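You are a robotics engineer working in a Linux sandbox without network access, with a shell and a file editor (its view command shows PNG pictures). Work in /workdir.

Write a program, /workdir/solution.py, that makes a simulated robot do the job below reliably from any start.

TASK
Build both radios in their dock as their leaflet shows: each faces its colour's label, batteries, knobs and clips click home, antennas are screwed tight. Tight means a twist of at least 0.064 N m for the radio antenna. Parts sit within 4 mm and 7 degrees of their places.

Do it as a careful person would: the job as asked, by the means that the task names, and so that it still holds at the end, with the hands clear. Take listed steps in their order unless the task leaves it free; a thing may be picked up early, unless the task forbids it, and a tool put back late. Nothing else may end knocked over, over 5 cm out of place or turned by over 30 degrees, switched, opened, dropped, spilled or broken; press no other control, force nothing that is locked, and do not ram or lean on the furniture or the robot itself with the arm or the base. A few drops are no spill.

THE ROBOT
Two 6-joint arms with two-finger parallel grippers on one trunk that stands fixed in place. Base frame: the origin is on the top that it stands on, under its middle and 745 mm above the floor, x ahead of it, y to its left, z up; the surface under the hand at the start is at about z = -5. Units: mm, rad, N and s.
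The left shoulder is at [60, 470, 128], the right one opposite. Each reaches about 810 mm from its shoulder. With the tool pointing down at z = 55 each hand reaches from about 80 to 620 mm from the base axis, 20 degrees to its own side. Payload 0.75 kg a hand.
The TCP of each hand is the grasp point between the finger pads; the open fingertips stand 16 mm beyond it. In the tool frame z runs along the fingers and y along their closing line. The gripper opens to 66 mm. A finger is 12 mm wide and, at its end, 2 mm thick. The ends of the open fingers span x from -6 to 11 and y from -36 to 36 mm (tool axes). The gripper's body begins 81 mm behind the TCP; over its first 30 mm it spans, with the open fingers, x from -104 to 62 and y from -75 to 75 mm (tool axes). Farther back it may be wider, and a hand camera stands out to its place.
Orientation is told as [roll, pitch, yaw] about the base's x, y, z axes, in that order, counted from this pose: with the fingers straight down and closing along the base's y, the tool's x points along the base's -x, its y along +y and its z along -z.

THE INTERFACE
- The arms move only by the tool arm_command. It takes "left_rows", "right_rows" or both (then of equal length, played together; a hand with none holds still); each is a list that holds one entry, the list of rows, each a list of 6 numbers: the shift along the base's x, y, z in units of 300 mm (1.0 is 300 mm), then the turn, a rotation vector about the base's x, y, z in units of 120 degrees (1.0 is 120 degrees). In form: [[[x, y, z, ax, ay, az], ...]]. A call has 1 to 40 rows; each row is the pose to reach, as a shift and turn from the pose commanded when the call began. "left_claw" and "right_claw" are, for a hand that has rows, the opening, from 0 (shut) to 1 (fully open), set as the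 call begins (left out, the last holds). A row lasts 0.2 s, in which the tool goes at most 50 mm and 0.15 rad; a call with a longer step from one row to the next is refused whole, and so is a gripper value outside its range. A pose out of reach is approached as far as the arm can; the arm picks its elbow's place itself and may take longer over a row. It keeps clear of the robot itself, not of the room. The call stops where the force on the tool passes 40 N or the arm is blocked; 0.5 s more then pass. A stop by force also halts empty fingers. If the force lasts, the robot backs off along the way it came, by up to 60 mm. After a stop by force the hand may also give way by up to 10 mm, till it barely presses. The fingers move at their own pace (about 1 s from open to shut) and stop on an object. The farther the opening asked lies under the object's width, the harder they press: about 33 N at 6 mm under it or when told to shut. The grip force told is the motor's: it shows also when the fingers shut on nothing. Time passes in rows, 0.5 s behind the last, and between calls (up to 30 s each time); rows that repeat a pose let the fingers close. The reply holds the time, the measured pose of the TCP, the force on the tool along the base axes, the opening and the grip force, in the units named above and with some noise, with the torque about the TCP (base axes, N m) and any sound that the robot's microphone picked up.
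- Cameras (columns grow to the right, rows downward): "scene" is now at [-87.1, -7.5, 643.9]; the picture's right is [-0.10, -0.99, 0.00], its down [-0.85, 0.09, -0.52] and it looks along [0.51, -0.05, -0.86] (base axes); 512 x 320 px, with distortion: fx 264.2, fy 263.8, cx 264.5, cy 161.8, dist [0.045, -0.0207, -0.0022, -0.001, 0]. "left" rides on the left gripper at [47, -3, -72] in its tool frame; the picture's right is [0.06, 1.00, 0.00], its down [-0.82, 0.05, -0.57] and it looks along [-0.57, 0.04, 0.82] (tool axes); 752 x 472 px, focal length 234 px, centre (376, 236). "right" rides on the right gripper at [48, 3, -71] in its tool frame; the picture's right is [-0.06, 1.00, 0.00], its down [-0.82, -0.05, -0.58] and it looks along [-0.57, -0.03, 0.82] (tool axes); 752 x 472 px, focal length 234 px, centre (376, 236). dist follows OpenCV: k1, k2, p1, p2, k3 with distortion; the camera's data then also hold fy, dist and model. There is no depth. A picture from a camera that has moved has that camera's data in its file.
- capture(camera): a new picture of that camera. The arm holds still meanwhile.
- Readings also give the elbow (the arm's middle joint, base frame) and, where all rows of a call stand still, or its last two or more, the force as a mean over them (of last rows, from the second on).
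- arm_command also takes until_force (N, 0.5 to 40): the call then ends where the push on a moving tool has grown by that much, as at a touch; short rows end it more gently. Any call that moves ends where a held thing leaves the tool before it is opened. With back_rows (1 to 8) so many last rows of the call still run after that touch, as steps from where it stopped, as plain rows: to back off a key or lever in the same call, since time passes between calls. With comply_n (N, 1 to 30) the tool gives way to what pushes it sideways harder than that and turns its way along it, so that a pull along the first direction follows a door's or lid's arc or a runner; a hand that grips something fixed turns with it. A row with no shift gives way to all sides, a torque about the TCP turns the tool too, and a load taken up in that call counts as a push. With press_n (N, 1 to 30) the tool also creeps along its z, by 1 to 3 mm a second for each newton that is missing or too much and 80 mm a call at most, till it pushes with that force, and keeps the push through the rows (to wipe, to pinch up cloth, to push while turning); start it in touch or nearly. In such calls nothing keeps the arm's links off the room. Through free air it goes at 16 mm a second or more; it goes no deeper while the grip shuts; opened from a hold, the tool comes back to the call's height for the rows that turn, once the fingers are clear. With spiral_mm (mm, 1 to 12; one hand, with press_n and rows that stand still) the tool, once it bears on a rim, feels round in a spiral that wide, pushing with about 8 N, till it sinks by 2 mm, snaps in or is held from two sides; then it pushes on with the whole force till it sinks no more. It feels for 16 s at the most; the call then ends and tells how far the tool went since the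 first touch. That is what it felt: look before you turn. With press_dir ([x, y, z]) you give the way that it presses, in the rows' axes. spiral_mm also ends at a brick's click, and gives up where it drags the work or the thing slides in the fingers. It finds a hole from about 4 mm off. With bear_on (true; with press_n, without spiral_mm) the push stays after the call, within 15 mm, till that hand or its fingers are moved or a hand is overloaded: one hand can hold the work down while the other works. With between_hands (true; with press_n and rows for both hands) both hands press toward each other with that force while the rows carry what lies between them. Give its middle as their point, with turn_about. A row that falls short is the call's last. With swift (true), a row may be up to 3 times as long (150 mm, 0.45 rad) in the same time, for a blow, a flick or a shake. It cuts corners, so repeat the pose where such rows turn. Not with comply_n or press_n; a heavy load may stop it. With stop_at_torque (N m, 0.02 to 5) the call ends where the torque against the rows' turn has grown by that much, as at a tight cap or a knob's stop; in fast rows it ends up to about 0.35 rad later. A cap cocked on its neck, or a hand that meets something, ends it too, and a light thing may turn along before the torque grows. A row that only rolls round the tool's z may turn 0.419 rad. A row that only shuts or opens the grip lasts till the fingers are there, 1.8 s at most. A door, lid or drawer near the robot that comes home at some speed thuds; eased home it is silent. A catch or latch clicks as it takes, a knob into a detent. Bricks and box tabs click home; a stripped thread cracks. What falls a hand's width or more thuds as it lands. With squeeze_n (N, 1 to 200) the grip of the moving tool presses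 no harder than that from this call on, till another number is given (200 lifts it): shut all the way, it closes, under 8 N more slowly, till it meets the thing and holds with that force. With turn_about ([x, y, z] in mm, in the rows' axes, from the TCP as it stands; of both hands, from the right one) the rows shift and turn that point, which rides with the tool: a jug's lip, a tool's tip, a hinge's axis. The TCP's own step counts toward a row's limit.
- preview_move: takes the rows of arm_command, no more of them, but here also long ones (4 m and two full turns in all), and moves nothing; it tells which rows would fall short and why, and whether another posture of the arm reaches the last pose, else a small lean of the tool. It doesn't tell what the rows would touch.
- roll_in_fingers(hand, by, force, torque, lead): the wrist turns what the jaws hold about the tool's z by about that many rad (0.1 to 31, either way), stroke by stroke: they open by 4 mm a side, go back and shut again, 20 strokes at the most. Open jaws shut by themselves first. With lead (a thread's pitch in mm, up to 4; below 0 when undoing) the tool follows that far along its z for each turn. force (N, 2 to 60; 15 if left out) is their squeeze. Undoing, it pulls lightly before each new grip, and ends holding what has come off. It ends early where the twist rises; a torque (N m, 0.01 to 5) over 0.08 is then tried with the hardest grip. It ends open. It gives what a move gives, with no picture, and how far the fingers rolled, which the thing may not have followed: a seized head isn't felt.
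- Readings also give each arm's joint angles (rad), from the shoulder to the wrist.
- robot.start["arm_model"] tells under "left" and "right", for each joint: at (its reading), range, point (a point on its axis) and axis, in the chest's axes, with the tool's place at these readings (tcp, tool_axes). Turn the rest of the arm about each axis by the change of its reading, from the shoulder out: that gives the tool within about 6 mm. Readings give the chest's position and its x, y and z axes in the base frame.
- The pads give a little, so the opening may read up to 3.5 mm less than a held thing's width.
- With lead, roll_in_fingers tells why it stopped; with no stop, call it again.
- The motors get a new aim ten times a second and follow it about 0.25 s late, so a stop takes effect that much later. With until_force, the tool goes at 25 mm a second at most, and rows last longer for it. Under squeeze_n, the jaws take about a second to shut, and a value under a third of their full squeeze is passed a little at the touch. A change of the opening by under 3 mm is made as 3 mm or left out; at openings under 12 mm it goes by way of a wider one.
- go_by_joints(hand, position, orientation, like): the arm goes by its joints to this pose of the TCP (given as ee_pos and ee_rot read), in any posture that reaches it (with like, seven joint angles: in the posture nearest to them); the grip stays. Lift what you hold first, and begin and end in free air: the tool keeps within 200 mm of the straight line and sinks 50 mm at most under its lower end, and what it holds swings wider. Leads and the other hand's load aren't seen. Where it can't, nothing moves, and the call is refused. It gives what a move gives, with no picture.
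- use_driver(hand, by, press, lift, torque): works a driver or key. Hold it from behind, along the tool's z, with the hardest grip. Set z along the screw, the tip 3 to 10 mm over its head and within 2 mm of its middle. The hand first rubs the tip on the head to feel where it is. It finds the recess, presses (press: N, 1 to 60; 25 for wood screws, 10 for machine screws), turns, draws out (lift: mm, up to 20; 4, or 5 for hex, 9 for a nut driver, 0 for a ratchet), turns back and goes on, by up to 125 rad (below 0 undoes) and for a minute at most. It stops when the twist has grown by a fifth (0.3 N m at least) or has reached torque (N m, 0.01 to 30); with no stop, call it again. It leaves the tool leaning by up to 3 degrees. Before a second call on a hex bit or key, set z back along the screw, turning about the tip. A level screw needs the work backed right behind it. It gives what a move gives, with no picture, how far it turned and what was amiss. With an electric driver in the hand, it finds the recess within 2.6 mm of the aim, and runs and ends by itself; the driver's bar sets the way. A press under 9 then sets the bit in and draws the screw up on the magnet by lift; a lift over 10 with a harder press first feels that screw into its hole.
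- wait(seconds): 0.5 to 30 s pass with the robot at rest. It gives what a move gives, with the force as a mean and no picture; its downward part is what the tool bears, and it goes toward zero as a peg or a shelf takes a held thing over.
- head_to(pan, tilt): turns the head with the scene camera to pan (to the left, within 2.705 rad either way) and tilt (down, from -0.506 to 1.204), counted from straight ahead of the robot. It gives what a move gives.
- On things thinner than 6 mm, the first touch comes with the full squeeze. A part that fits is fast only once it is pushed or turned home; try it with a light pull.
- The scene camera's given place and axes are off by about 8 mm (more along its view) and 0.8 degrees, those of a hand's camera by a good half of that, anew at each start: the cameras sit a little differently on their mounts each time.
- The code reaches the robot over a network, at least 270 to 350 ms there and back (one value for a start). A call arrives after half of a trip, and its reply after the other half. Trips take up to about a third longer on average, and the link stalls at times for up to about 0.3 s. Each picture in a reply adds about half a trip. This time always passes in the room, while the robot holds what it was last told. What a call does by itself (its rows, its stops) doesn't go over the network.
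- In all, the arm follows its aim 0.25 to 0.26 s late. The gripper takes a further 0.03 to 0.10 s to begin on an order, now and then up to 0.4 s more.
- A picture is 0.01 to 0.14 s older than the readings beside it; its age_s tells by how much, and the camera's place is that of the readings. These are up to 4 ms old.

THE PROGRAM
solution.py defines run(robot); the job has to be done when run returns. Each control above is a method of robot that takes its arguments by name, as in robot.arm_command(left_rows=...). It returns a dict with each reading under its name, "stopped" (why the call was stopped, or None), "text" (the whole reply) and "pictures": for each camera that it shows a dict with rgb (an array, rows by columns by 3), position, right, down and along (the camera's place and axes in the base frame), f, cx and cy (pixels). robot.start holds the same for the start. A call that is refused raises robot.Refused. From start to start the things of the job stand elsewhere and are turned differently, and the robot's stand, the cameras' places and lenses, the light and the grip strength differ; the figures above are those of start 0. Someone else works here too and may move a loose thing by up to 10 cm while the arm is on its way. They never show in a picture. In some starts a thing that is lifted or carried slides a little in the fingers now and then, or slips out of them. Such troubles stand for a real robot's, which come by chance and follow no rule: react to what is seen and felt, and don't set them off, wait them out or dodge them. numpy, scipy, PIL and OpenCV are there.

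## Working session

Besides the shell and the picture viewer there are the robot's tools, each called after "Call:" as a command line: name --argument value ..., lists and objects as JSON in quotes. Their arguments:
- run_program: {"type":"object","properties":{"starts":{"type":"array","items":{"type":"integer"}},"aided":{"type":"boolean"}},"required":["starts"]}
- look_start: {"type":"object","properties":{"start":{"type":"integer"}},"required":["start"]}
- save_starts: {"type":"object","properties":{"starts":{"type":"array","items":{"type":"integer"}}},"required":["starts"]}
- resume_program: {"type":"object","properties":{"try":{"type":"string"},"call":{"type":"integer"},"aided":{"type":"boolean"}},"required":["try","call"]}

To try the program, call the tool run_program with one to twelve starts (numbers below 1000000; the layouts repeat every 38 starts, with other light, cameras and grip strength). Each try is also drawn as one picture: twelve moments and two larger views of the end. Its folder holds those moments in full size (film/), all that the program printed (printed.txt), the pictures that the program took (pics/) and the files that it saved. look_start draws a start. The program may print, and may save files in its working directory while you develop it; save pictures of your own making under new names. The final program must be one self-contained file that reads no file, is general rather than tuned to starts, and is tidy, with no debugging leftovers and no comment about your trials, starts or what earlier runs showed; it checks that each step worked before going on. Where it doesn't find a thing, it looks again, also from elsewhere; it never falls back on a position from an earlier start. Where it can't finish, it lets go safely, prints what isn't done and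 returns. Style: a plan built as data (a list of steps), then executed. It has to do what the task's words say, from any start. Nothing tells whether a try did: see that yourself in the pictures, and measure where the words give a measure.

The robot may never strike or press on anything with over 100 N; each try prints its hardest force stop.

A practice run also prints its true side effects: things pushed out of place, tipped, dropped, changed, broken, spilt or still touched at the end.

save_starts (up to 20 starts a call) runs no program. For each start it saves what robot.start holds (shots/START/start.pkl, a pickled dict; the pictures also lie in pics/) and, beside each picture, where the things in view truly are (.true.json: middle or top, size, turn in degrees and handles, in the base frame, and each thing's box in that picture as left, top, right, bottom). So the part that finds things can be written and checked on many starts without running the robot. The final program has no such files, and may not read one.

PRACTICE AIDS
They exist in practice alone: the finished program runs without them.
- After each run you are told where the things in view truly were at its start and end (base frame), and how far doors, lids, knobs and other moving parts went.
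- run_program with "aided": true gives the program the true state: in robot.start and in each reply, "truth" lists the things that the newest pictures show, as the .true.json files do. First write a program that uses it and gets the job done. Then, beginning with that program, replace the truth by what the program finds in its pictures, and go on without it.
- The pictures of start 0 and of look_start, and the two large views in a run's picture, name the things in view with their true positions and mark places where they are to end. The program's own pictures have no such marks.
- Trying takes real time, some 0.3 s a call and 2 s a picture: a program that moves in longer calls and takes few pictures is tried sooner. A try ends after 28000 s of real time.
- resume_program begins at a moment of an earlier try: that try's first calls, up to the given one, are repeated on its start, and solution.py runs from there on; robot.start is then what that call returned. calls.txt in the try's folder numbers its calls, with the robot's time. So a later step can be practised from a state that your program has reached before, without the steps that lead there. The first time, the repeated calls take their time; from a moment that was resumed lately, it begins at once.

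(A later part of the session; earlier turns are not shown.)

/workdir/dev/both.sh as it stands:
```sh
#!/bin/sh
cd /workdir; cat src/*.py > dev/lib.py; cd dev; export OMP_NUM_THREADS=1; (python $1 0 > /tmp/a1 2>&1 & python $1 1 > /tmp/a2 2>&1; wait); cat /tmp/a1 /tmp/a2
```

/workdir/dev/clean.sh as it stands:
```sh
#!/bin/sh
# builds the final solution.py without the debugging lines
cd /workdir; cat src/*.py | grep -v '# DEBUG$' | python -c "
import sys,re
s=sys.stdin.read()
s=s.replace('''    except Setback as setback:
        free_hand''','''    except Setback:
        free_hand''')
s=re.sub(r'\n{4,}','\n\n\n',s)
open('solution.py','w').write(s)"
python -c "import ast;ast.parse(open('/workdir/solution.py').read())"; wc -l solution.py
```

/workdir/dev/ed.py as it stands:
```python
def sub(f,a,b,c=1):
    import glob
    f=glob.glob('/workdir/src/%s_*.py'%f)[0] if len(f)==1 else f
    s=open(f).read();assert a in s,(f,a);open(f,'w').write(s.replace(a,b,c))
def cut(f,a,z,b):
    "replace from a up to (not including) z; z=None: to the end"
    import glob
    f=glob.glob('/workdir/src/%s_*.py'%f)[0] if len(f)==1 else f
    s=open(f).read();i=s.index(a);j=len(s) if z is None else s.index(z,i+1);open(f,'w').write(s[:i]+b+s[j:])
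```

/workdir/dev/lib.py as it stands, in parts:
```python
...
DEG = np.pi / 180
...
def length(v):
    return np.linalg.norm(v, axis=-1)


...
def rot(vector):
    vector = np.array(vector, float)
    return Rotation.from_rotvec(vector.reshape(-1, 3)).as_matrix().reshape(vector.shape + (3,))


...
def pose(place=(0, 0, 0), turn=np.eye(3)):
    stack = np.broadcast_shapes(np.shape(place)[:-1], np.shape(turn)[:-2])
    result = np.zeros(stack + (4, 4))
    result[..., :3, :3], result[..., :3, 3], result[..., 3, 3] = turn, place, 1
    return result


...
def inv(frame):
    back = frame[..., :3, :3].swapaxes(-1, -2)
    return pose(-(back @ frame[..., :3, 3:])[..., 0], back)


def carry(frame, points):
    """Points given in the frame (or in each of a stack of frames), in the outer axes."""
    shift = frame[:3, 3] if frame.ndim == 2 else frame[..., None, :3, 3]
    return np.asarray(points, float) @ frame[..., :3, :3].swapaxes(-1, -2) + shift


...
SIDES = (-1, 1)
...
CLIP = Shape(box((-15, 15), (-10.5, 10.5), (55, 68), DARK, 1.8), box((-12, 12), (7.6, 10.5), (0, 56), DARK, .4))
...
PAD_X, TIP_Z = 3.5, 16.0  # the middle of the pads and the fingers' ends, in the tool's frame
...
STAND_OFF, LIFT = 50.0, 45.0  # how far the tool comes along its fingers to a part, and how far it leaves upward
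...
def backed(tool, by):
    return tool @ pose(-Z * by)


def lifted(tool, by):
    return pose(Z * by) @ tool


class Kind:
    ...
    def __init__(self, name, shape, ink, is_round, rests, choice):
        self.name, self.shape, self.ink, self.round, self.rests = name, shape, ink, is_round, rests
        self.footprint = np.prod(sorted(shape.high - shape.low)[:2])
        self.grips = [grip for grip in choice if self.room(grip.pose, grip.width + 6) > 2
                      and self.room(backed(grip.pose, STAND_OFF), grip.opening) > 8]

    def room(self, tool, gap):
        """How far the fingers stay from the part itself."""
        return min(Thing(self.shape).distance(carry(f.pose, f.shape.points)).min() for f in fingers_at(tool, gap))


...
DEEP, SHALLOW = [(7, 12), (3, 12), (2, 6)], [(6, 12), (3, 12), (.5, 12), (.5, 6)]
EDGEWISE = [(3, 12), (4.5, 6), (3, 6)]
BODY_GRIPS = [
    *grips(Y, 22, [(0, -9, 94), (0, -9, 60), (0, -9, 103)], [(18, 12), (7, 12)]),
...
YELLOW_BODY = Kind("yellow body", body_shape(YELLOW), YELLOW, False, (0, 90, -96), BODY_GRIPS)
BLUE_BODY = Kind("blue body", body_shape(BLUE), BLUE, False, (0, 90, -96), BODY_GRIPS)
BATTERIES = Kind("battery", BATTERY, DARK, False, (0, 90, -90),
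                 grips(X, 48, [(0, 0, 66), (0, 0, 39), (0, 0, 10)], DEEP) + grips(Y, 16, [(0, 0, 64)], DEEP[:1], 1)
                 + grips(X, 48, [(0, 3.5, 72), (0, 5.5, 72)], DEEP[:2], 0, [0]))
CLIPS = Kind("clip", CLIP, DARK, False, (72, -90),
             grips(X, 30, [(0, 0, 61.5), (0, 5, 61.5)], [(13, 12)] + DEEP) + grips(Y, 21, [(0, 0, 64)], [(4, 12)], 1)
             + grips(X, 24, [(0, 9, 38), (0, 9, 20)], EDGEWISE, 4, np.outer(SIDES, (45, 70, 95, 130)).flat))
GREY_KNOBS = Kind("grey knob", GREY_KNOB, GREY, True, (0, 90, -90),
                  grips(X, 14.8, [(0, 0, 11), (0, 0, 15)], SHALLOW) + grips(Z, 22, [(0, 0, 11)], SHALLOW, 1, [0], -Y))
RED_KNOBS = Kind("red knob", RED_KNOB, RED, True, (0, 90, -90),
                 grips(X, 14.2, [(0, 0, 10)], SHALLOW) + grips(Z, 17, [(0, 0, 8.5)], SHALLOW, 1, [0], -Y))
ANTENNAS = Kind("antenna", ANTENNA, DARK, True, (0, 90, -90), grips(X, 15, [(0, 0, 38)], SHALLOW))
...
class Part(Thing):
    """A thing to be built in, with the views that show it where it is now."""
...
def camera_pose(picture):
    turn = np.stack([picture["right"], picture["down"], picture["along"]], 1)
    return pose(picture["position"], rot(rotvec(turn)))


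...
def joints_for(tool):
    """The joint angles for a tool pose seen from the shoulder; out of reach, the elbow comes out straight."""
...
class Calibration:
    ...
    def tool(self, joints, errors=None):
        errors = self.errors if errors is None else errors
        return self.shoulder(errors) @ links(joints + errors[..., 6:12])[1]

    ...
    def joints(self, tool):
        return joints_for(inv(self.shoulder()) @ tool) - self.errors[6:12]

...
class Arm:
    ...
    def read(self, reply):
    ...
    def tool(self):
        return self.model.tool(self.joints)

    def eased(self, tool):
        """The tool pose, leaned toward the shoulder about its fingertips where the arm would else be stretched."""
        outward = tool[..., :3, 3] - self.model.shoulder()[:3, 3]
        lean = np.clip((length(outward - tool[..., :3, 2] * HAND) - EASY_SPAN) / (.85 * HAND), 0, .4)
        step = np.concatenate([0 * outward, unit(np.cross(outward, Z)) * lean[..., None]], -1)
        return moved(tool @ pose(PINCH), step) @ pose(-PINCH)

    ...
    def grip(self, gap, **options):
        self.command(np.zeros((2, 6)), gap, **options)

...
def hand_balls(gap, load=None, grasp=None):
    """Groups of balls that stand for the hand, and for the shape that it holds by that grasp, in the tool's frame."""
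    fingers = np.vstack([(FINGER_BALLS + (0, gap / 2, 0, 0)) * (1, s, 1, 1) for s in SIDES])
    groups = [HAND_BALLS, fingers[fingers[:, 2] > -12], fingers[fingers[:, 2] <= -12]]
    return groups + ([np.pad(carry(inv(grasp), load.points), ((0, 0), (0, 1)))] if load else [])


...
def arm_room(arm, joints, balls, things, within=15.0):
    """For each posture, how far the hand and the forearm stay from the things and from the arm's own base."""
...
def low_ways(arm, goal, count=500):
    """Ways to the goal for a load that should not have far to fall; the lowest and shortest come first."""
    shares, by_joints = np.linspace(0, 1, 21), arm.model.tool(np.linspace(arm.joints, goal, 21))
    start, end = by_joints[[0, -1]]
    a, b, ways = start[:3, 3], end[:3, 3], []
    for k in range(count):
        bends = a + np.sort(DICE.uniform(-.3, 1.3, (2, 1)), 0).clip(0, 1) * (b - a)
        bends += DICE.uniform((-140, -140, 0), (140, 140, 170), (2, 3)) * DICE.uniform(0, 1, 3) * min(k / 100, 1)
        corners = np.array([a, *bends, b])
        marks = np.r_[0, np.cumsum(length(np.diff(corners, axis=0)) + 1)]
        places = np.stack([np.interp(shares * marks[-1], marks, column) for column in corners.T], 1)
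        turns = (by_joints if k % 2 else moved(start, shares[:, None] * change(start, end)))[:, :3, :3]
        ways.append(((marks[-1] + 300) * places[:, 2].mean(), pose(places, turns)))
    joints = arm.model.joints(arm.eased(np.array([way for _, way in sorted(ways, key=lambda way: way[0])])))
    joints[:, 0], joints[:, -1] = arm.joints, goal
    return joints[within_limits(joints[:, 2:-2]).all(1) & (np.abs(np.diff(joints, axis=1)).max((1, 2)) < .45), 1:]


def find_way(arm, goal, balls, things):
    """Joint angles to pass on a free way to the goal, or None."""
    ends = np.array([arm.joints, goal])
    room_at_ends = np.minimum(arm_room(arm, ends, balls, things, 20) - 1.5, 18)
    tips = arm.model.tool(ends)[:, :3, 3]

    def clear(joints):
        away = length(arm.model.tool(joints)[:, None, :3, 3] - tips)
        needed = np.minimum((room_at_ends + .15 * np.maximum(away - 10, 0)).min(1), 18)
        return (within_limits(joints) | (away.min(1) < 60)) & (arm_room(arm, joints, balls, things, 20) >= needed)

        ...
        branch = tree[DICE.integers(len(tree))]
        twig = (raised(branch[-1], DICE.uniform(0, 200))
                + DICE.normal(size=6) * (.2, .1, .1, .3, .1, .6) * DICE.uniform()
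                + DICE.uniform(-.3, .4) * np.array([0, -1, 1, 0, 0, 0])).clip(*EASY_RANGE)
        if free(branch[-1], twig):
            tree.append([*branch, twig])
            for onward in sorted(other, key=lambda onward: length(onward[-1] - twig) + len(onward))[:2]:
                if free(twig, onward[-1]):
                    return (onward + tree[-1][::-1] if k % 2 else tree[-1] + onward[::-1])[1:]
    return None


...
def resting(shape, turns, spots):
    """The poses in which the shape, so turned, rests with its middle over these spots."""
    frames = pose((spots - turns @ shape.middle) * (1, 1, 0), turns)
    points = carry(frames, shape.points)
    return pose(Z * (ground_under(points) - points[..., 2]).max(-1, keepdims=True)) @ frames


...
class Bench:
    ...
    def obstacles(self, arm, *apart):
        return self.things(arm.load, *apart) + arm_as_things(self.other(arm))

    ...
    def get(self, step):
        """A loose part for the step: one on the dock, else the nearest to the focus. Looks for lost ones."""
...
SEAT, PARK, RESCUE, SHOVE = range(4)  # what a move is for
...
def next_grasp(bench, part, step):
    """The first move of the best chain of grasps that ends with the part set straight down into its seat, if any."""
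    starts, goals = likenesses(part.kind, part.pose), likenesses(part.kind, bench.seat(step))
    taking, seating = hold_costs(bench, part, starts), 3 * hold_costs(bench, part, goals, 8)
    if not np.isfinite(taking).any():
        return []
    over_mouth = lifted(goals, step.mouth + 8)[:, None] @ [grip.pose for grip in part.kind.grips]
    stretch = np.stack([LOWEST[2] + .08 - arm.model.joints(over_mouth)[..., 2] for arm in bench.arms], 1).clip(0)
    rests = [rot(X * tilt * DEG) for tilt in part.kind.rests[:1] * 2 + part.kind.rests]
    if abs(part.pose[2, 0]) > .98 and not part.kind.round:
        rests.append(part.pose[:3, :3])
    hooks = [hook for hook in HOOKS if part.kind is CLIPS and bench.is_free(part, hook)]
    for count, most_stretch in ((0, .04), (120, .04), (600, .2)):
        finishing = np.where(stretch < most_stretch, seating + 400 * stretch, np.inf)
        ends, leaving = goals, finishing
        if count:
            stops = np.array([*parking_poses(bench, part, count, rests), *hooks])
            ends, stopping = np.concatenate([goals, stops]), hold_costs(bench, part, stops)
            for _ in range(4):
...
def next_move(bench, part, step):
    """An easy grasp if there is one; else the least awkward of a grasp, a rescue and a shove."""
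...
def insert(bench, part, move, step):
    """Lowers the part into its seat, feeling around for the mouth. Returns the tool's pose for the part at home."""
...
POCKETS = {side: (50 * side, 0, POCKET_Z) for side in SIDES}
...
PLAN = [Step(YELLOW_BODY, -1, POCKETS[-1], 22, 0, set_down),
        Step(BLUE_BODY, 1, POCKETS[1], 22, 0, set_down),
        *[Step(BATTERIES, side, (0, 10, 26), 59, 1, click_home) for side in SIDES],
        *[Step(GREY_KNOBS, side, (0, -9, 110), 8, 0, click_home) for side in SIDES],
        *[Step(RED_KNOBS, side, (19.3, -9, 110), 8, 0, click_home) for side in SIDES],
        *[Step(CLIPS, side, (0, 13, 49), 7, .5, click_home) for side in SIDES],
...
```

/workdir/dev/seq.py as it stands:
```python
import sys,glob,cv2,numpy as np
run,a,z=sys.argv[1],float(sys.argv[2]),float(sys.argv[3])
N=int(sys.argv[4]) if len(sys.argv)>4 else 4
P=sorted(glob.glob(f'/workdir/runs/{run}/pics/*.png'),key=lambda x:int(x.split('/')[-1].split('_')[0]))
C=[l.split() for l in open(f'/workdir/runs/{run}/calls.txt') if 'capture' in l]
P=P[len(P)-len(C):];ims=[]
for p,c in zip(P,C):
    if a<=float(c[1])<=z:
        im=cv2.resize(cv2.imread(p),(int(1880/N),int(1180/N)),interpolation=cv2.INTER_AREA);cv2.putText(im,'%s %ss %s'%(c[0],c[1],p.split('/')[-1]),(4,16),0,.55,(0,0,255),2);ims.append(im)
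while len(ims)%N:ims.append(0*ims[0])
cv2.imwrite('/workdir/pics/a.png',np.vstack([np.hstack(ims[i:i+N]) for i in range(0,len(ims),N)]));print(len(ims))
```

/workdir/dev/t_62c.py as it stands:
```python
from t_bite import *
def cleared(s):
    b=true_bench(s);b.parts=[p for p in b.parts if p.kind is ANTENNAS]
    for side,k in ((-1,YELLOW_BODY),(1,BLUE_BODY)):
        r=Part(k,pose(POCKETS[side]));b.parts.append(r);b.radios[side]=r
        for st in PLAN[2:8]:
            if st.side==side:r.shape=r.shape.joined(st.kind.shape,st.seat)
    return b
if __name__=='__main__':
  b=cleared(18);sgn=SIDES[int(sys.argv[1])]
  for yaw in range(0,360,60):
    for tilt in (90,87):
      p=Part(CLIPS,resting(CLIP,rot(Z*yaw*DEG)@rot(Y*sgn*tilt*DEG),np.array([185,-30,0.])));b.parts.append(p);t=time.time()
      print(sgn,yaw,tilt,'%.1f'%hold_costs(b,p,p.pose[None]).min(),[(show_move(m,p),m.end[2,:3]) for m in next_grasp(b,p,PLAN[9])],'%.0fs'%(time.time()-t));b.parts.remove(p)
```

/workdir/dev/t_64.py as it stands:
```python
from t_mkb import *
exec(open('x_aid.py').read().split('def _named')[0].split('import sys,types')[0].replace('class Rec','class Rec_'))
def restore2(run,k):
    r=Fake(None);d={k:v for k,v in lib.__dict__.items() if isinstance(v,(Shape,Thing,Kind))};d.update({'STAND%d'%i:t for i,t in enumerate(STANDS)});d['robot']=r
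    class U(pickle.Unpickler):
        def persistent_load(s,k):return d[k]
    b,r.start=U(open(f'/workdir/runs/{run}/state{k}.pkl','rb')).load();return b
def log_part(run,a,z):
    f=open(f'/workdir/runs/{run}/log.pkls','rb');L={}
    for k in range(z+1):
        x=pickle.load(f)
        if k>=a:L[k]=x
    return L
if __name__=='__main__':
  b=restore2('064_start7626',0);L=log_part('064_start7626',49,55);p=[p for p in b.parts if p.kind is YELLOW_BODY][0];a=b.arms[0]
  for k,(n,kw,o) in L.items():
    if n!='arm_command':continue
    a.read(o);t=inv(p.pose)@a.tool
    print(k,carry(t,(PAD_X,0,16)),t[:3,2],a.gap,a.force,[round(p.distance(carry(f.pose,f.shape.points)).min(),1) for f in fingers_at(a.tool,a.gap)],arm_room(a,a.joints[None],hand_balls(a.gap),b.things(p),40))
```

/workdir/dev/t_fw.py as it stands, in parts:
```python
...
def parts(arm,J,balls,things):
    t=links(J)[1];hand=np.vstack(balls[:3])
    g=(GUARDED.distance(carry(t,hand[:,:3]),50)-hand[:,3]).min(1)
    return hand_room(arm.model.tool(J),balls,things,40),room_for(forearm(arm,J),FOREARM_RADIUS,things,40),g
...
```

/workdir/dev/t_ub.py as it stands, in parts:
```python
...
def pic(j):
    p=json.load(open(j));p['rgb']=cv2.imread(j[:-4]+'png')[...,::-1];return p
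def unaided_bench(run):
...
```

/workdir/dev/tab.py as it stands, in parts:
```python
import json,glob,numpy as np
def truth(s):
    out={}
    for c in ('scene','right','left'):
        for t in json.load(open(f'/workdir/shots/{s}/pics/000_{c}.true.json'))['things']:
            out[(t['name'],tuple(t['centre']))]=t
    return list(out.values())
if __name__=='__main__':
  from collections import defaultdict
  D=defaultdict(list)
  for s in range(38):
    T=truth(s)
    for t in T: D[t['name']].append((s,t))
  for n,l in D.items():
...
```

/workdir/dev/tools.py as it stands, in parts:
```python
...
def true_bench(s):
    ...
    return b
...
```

```bash
cd /workdir/dev; cat > t_65.py <<'EOF'
from tools import *
for kind in (YELLOW_BODY,BATTERIES,CLIPS,GREY_KNOBS,RED_KNOBS,ANTENNAS):
    t=time.time()
    R=np.array([min(kind.room(backed(g.pose,by),g.opening) for by in range(5,50,5)) for g in kind.grips])
    print(kind.name,len(R),(R<2).sum(),(R<2.9).sum(),(R<4).sum(),time.time()-t)
    for g,r in zip(kind.grips,R):
        if r<min(4,(g.opening-g.width)/2-.2) and g.pose[:3,1].sum()>0:print('   ',round(r,1),g[1:],carry(g.pose,(PAD_X,0,16)),g.pose[:3,2])
EOF
python t_65.py; python - <<'EOF'
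import sys;sys.path.insert(0,'/workdir/dev')
from t_64 import *
b=restore2('064_start7674',9);L=log_part('064_start7674',460,470);a=b.arms[1]
for k,(n,kw,o) in L.items():
    if n!='arm_command':continue
    a.read(o);print(k,len(kw['right_rows'][0]),carry(a.tool,(PAD_X,0,16)),a.tool[:3,2],a.gap,a.force,o.get('heard'),arm_room(a,a.joints[None],hand_balls(a.gap),b.scenery,40))
print(a.base.pose)
EOF
```

```text
yellow body 224 4 4 4 0.3610954284667969
    -1.5 (22, 34, 1.5) [-6.76 -9.   95.81] [-0.97  0.    0.26]
    -1.5 (22, 34, 2.5) [ -6.76  -9.   104.81] [-0.97  0.    0.26]
battery 486 0 0 148 0.41504502296447754
clip 542 4 5 157 0.4578068256378174
    3.8 (24, 36, 4.0) [ 0.   11.82 36.97] [ 0.    0.94 -0.34]
    1.7 (24, 30, 5.5) [ 0.   13.23 36.46] [ 0.    0.94 -0.34]
    1.9 (24, 30, 7.0) [ 0.   11.82 36.97] [ 0.    0.94 -0.34]
    2.4 (24, 30, 6.0) [ 0.   12.18 16.82] [ 0.    0.71 -0.71]
grey knob 424 0 2 106 0.4431030750274658
red knob 216 0 0 54 0.16670656204223633
antenna 206 0 0 50 0.19138717651367188
460 9 [463.   79.8  22.9] [-0.6 -0.6 -0.5] 36.0 [-3.9  2.6  2.5] None [15.6]
462 5 [445.8  64.6   7.1] [-0.6 -0.6 -0.5] 36.0 [ 0.7 -1.4  2.1] None [12.1]
463 2 [445.5  63.2   7.4] [-0.6 -0.6 -0.5] 36.0 [ 2.2 -0.3 -0.2] None [12.4]
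464 5 [433.6  49.9  -3.8] [-0.6 -0.6 -0.5] 36.0 [ 2.2 -3.4  4.2] None [1.3]
465 2 [433.   49.9  -3.8] [-0.6 -0.6 -0.5] 22.8 [ 2.7 -2.2  8. ] None [1.3]
466 4 [433.9  49.6  11.7] [-0.6 -0.6 -0.5] 22.8 [ 1.9 -1.2 -3. ] None [16.8]
467 5 [433.9  47.9  41.5] [-0.6 -0.6 -0.5] 22.8 [-0.4  1.2 -5.1] None [22.1]
468 13 [370.   10.8 117.4] [-0.4 -0.8 -0.5] 0.0 [ 2.3 -0.1 -1. ] None [40.]
469 3 [370.1  10.8 117.5] [-0.4 -0.8 -0.5] 0.0 [ 1.7  0.8 -2.6] None [40.]
470 2 [370.1  10.8 117.9] [-0.4 -0.8 -0.5] 36.0 [ 2.2  0.5 -2.1] None [40.]
[[ -0.2  -1.   -0.  505.8]
 [  1.   -0.2   0.  -89.5]
 [ -0.    0.    1.  124.4]
 [  0.    0.    0.    1. ]]
```

```bash
cd /workdir; cat > /tmp/e.py <<'EOF'
import sys;sys.path.insert(0,'/workdir/dev')
from ed import *
sub('b','''                      and self.room(backed(grip.pose, STAND_OFF), grip.opening) > 8]
''','''                      and all(self.room(backed(grip.pose, by), grip.opening) > 2 for by in range(5, 50, 5))
                      and self.room(backed(grip.pose, STAND_OFF), grip.opening) > 8]
''')
sub('b','''EDGEWISE, 4, np.outer(SIDES, (45, 70, 95, 130)).flat))''','''EDGEWISE, 4, BLADE_TILTS))''')
sub('b','''EDGEWISE = [(3, 12), (4.5, 6), (3, 6)]
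''','''EDGEWISE, BLADE_TILTS = [(3, 12), (4.5, 6), (3, 6)], [180] + [s * t for s in SIDES for t in (45, 70, 95, 125, 150, 165)]
''')
sub('h','''    if abs(part.pose[2, 0]) > .98 and not part.kind.round:
''','''    if max(abs(part.pose[2, 0]), -part.pose[2, 2]) > .98 and not part.kind.round:  # on its side or on its head
''')
EOF
python /tmp/e.py; cat > dev/t_66.py <<'EOF'
from t_62c import *
from t_64 import restore2
def chain(b,p,step):
    t=time.time();o=[]
    for k in range(8):
        try:m=next_move(b,p,step)
        except Setback:o.append('NONE');b.parts.append(p);break
        o.append('%s%.0f/%.0f>%s%s'%(m.arm.name[0],m.grip.width,m.cost,['','','R','S'][m.purpose],'seat' if m.purpose==SEAT else '%.0f'%(np.arccos(m.end[2,2]*.99999)/DEG)));p.pose=m.end
        if m.purpose==SEAT:break
    return ' '.join(o)+' %.0fs'%(time.time()-t)
if __name__=='__main__':
  if sys.argv[1]=='0':
    b=restore2('064_start7674',9);p=[p for p in b.parts if p.kind is CLIPS][0]
    for yaw in (29,209,119,299):
        p.pose=resting(CLIP,rot(Z*yaw*DEG)@rot(X*np.pi),np.array([410,-5,-10.]));print(yaw,p.middle,chain(b,p,PLAN[9]),flush=True)
  else:
    for s in (18,33):
      b=cleared(s)
      for yaw,spot in ((40,(200,-30,0.)),(250,(-220,10,0.)),(130,(150,80,0.))):
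        p=Part(CLIPS,resting(CLIP,rot(Z*yaw*DEG)@rot(X*np.pi),np.array(spot)));b.parts.append(p);print(s,yaw,chain(b,p,PLAN[9]),flush=True);b.parts.remove(p)
EOF
sh dev/both.sh t_66.py
```

```text
29 [410.   -5.   23.5] NONE 5s
209 [410.   -5.   23.5] r24/5>180 l24/6>72 l30/4>0 l30/5>seat 4s
119 [410.   -5.   23.5] NONE 5s
299 [410.   -5.   23.5] NONE 5s
18 40 r24/5>180 r24/6>72 r30/4>0 r30/5>seat 4s
18 250 l24/5>180 l24/6>72 r30/5>0 r30/5>seat 4s
18 130 r24/5>180 r24/6>72 r30/4>0 r30/5>seat 4s
33 40 r24/5>180 r24/6>72 r30/4>0 r30/5>seat 5s
33 250 l24/6>180 r24/7>72 r30/4>0 r30/5>seat 4s
33 130 r24/5>180 r24/6>72 r30/4>0 r30/5>seat 4s
```

```bash
cd /workdir; cat > /tmp/e.py <<'EOF'
import sys;sys.path.insert(0,'/workdir/dev')
from ed import *
sub('e','''    """Ways to the goal for a load that should not have far to fall; the lowest and shortest come first."""''',
'''    """Ways to the goal for a load; short ones on which it would not fall far, nor by the arm's foot, come first."""''')
sub('e','''        ways.append(((marks[-1] + 300) * places[:, 2].mean(), pose(places, turns)))
''','''        risks = places[:, 2] + 2 * np.maximum(200 - length(places[:, :2] - arm.base.pose[:2, 3]), 0)
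        ways.append(((marks[-1] + 300) * risks.mean(), pose(places, turns)))
''')
EOF
python /tmp/e.py; awk '{if($2-p>14)print $0, $2-p; p=$2}' runs/062_start7674/calls.txt
```

```text
47 162.7 s arm_command 34.9
129 381.3 s arm_command 38.9
579 1394.2 s arm_command 15.2
```

```bash
cd /workdir; sed -n '120,150p' runs/062_start7674/calls.txt | tr '\n' ';'; python dev/seq.py 062_start7674 290 480 4
```

```text
120 327.9 s arm_command;121 331.1 s arm_command;122 331.5 s capture;123 333.9 s arm_command;124 335.2 s arm_command;125 337.2 s arm_command;126 338.7 s arm_command;127 340.2 s arm_command;128 342.4 s arm_command;129 381.3 s arm_command;130 387.1 s arm_command;131 395.2 s arm_command;132 399.3 s arm_command;133 399.7 s capture;134 401.9 s arm_command;135 403.2 s arm_command;136 404.6 s arm_command;137 405.9 s arm_command;138 407.8 s arm_command;139 409.8 s arm_command;140 411.4 s arm_command;141 413.3 s arm_command;142 418.8 s arm_command;143 419.2 s capture;144 421.6 s arm_command;145 423.5 s arm_command;146 425.0 s arm_command;147 426.5 s arm_command;148 428.8 s arm_command;149 435.8 s arm_command;150 436.1 s capture;8
```

View /workdir/pics/a.png

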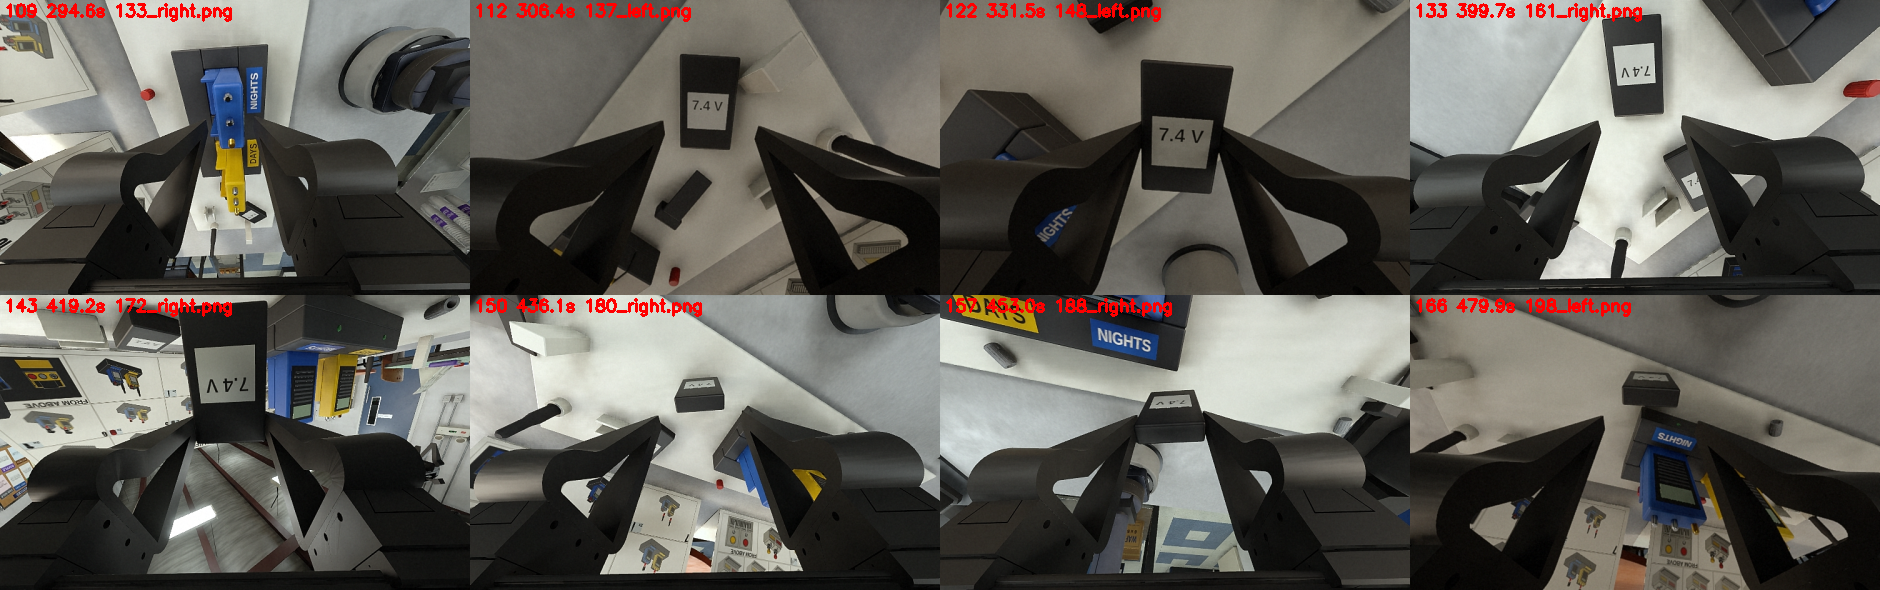

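```bash
cd /workdir; cat src/*.py > dev/lib.py; cd dev; cat > t_67.py <<'EOF'
from t_ub import *
u=unaided_bench('062_start7674');b=true_bench(7674)
for a,c in zip(b.arms,u.arms):a.model=c.model
for p in b.parts:
    if 'body' in p.kind.name:side=1 if p.kind is BLUE_BODY else -1;p.pose=pose(POCKETS[side])
a=b.arms[0];j=joints_for(inv(a.shoulder)@camera_pose(pic('/workdir/runs/062_start7674/pics/148_left.json'))@inv(a.mount))
t=lifted(a.model.tool(j),-35);print(j,t)
a.joints=a.model.joints(a.eased(backed(t,50)));a.gap=60;print(a.joints,a.rest)
things=b.obstacles(a);balls=hand_balls(60)
if __name__=='__main__':
  print([(k,arm_room(a,a.joints[None],balls,[x],40)[0].round(1)) for k,x in enumerate(things) if arm_room(a,a.joints[None],balls,[x],40)[0]<40],len(b.scenery),len(b.parts))
  for k in range(4):
    t0=time.time();w=find_way(a,a.rest,balls,things);print(None if w is None else np.array(w),time.time()-t0)
EOF
python t_67.py
```

```text
[-1.45  0.87  0.77  0.14  1.22  2.73] [[  0.67   0.7    0.24 170.23]
 [  0.67  -0.71   0.21 -55.34]
 [  0.31   0.02  -0.95  23.38]
 [  0.     0.     0.     1.  ]]
[-1.47  0.79  0.89  0.15  1.19  2.71] [ 0.   -0.46  1.78  0.    1.82  0.  ]
[(0, np.float64(34.8)), (10, np.float64(4.4)), (14, np.float64(7.3))] 13 12
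[[-1.44  0.73  0.85  0.15  1.3   2.82]
 [-1.42  0.68  0.78  0.13  1.42  2.79]
 [ 0.   -0.46  1.78  0.    1.82  0.  ]] 0.7724878787994385
[[-1.42  0.46  1.04  0.21  1.26  2.87]
 [ 0.   -0.46  1.78  0.    1.82  0.  ]] 0.30759739875793457
[[-1.41  0.66  0.7   0.14  1.37  2.8 ]
 [ 0.   -0.46  1.78  0.    1.82  0.  ]] 0.10486960411071777
[[-1.24  0.28  1.08 -0.19  1.37  2.9 ]
 [ 0.   -0.46  1.78  0.    1.82  0.  ]] 0.48724889755249023
```

```bash
cd /workdir; cat > /tmp/e.py <<'EOF'
import sys;sys.path.insert(0,'/workdir/dev')
from ed import *
sub('e','''def find_way(arm, goal, balls, things):
    """Joint angles to pass on a free way to the goal, or None."""''','''def find_way(arm, goal, balls, things, widening=.15):
    """Joint angles to pass on a free way to the goal, or None; its room has to widen so fast from either end."""''')
sub('e','room_at_ends + .15 * np.maximum','room_at_ends + widening * np.maximum')
sub('e','''tree[-1] + onward[::-1])[1:]
    return None''','''tree[-1] + onward[::-1])[1:]
    return find_way(arm, goal, balls, things, .03) if widening > .03 else None''')
EOF
python /tmp/e.py; sh dev/clean.sh; awk 'length>120' solution.py; python dev/un.py; cat src/*.py > dev/lib.py; cat src/f_finding.py | sed -n 1,60p
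```

```text
2153 solution.py
unused {'_'}
undefined set()
set_down {'bench'}
screw_tight {'home'}


# ---------------------------------------------------------------- finding things in pictures

def best_first(guesses):
    """Sorts guesses, each of which begins with its score."""
    return sorted(guesses, key=lambda guess: -guess[0])


def ink_masks(view):
    """Which pixels show each ink, judged against the colour of the bright ground."""
    red, green, blue = np.moveaxis(cv2.GaussianBlur(view.rgb, (0, 0), .6) / view.white, 2, 0)
    yellowish = (green > .62 * red) & (green < 1.05 * red)
    masks = {YELLOW: yellowish & (np.minimum(red, green * 1.15) - blue > .1 + .25 * red),
             BLUE: (blue - red > .09 + .3 * blue) & (blue > 1.12 * green),
             RED: (red - np.maximum(green, blue) > .07 + .3 * red) & (green - blue < .17 * red)}
    masks[DARK] = (np.maximum(np.maximum(red, green), blue) < .5) & ~(masks[YELLOW] | masks[BLUE] | masks[RED])
    return masks


def evidence(view, ink, known):
    """A picture that is 1 where the ink shows apart from the known things, 0 where it can't be told, else below 0."""
    masks = ink_masks(view)
    shown = masks[ink] & (view.blind == 0)
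    unknown = view.blind | view.cover([thing for thing in known if thing.shape not in (BOARD.shape, LEAFLET)], 2)
    if ink == DARK:
        unknown |= view.cover([thing for thing in known if thing.shape is LEAFLET], 2) & shown
        unknown |= view.cover([thing for thing in known if thing.shape in (TRUNK, ARM_BASE)], 7)
        shown &= unknown == 0
    elif ink != RED:
        unknown |= masks[DARK] & (cv2.dilate(shown.astype(np.uint8), np.ones((25, 25), np.uint8)) > 0)
    holes, _ = ndimage.label(~shown & (unknown == 0))
    small = np.bincount(holes.ravel()) < 2500
    unknown |= small[holes]
    shown |= small[holes] & ndimage.binary_fill_holes(shown)
    away = cv2.distanceTransform(((unknown == 0) & ~shown).astype(np.uint8), cv2.DIST_L2, 3)
    return shown - np.minimum(away, 6) / 3


def ground_under(points):
    """The height of the dock's pockets, its top, the board or the table under these points."""
    x, y = np.abs(points[..., 0]), points[..., 1]
    levels = [(np.abs(x - 50) < 31) & (np.abs(y) < 23), (x < 98) & (np.abs(y) < 53), (x < 380) & (np.abs(y - 10) < 120)]
    return np.select(levels, [POCKET_Z, DOCK_TOP, 0], TABLE_Z)


def resting(shape, turns, spots):
    """The poses in which the shape, so turned, rests with its middle over these spots."""
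    frames = pose((spots - turns @ shape.middle) * (1, 1, 0), turns)
    points = carry(frames, shape.points)
    return pose(Z * (ground_under(points) - points[..., 2]).max(-1, keepdims=True)) @ frames


def lattice(low, high, spacing):
    return np.stack(np.meshgrid(*[np.arange(a, b, spacing, np.float32) for a, b in zip(low, high)], indexing="ij"), -1)


def agreement(clues, points):
    """How well the views agree (1 at best) that these points lie in the ink; a clue is a view and its evidence."""
    votes = np.zeros((2,) + points.shape[:-1], np.float32)
```

```bash
cd /workdir; sh dev/clean.sh; awk 'length>120' solution.py; python dev/un.py; grep -c DEBUG solution.py; grep -n "widening" solution.py; cp solution.py dev/final_065.py.txt; rm -rf dev/src_065; cp -r src dev/src_065
```

```text
2153 solution.py
unused {'_'}
undefined set()
set_down {'bench'}
screw_tight {'home'}
0
912:def find_way(arm, goal, balls, things, widening=.15):
920:        needed = np.minimum((room_at_ends + widening * np.maximum(away - 10, 0)).min(1), 18)
956:    return find_way(arm, goal, balls, things, .03) if widening > .03 else None
```

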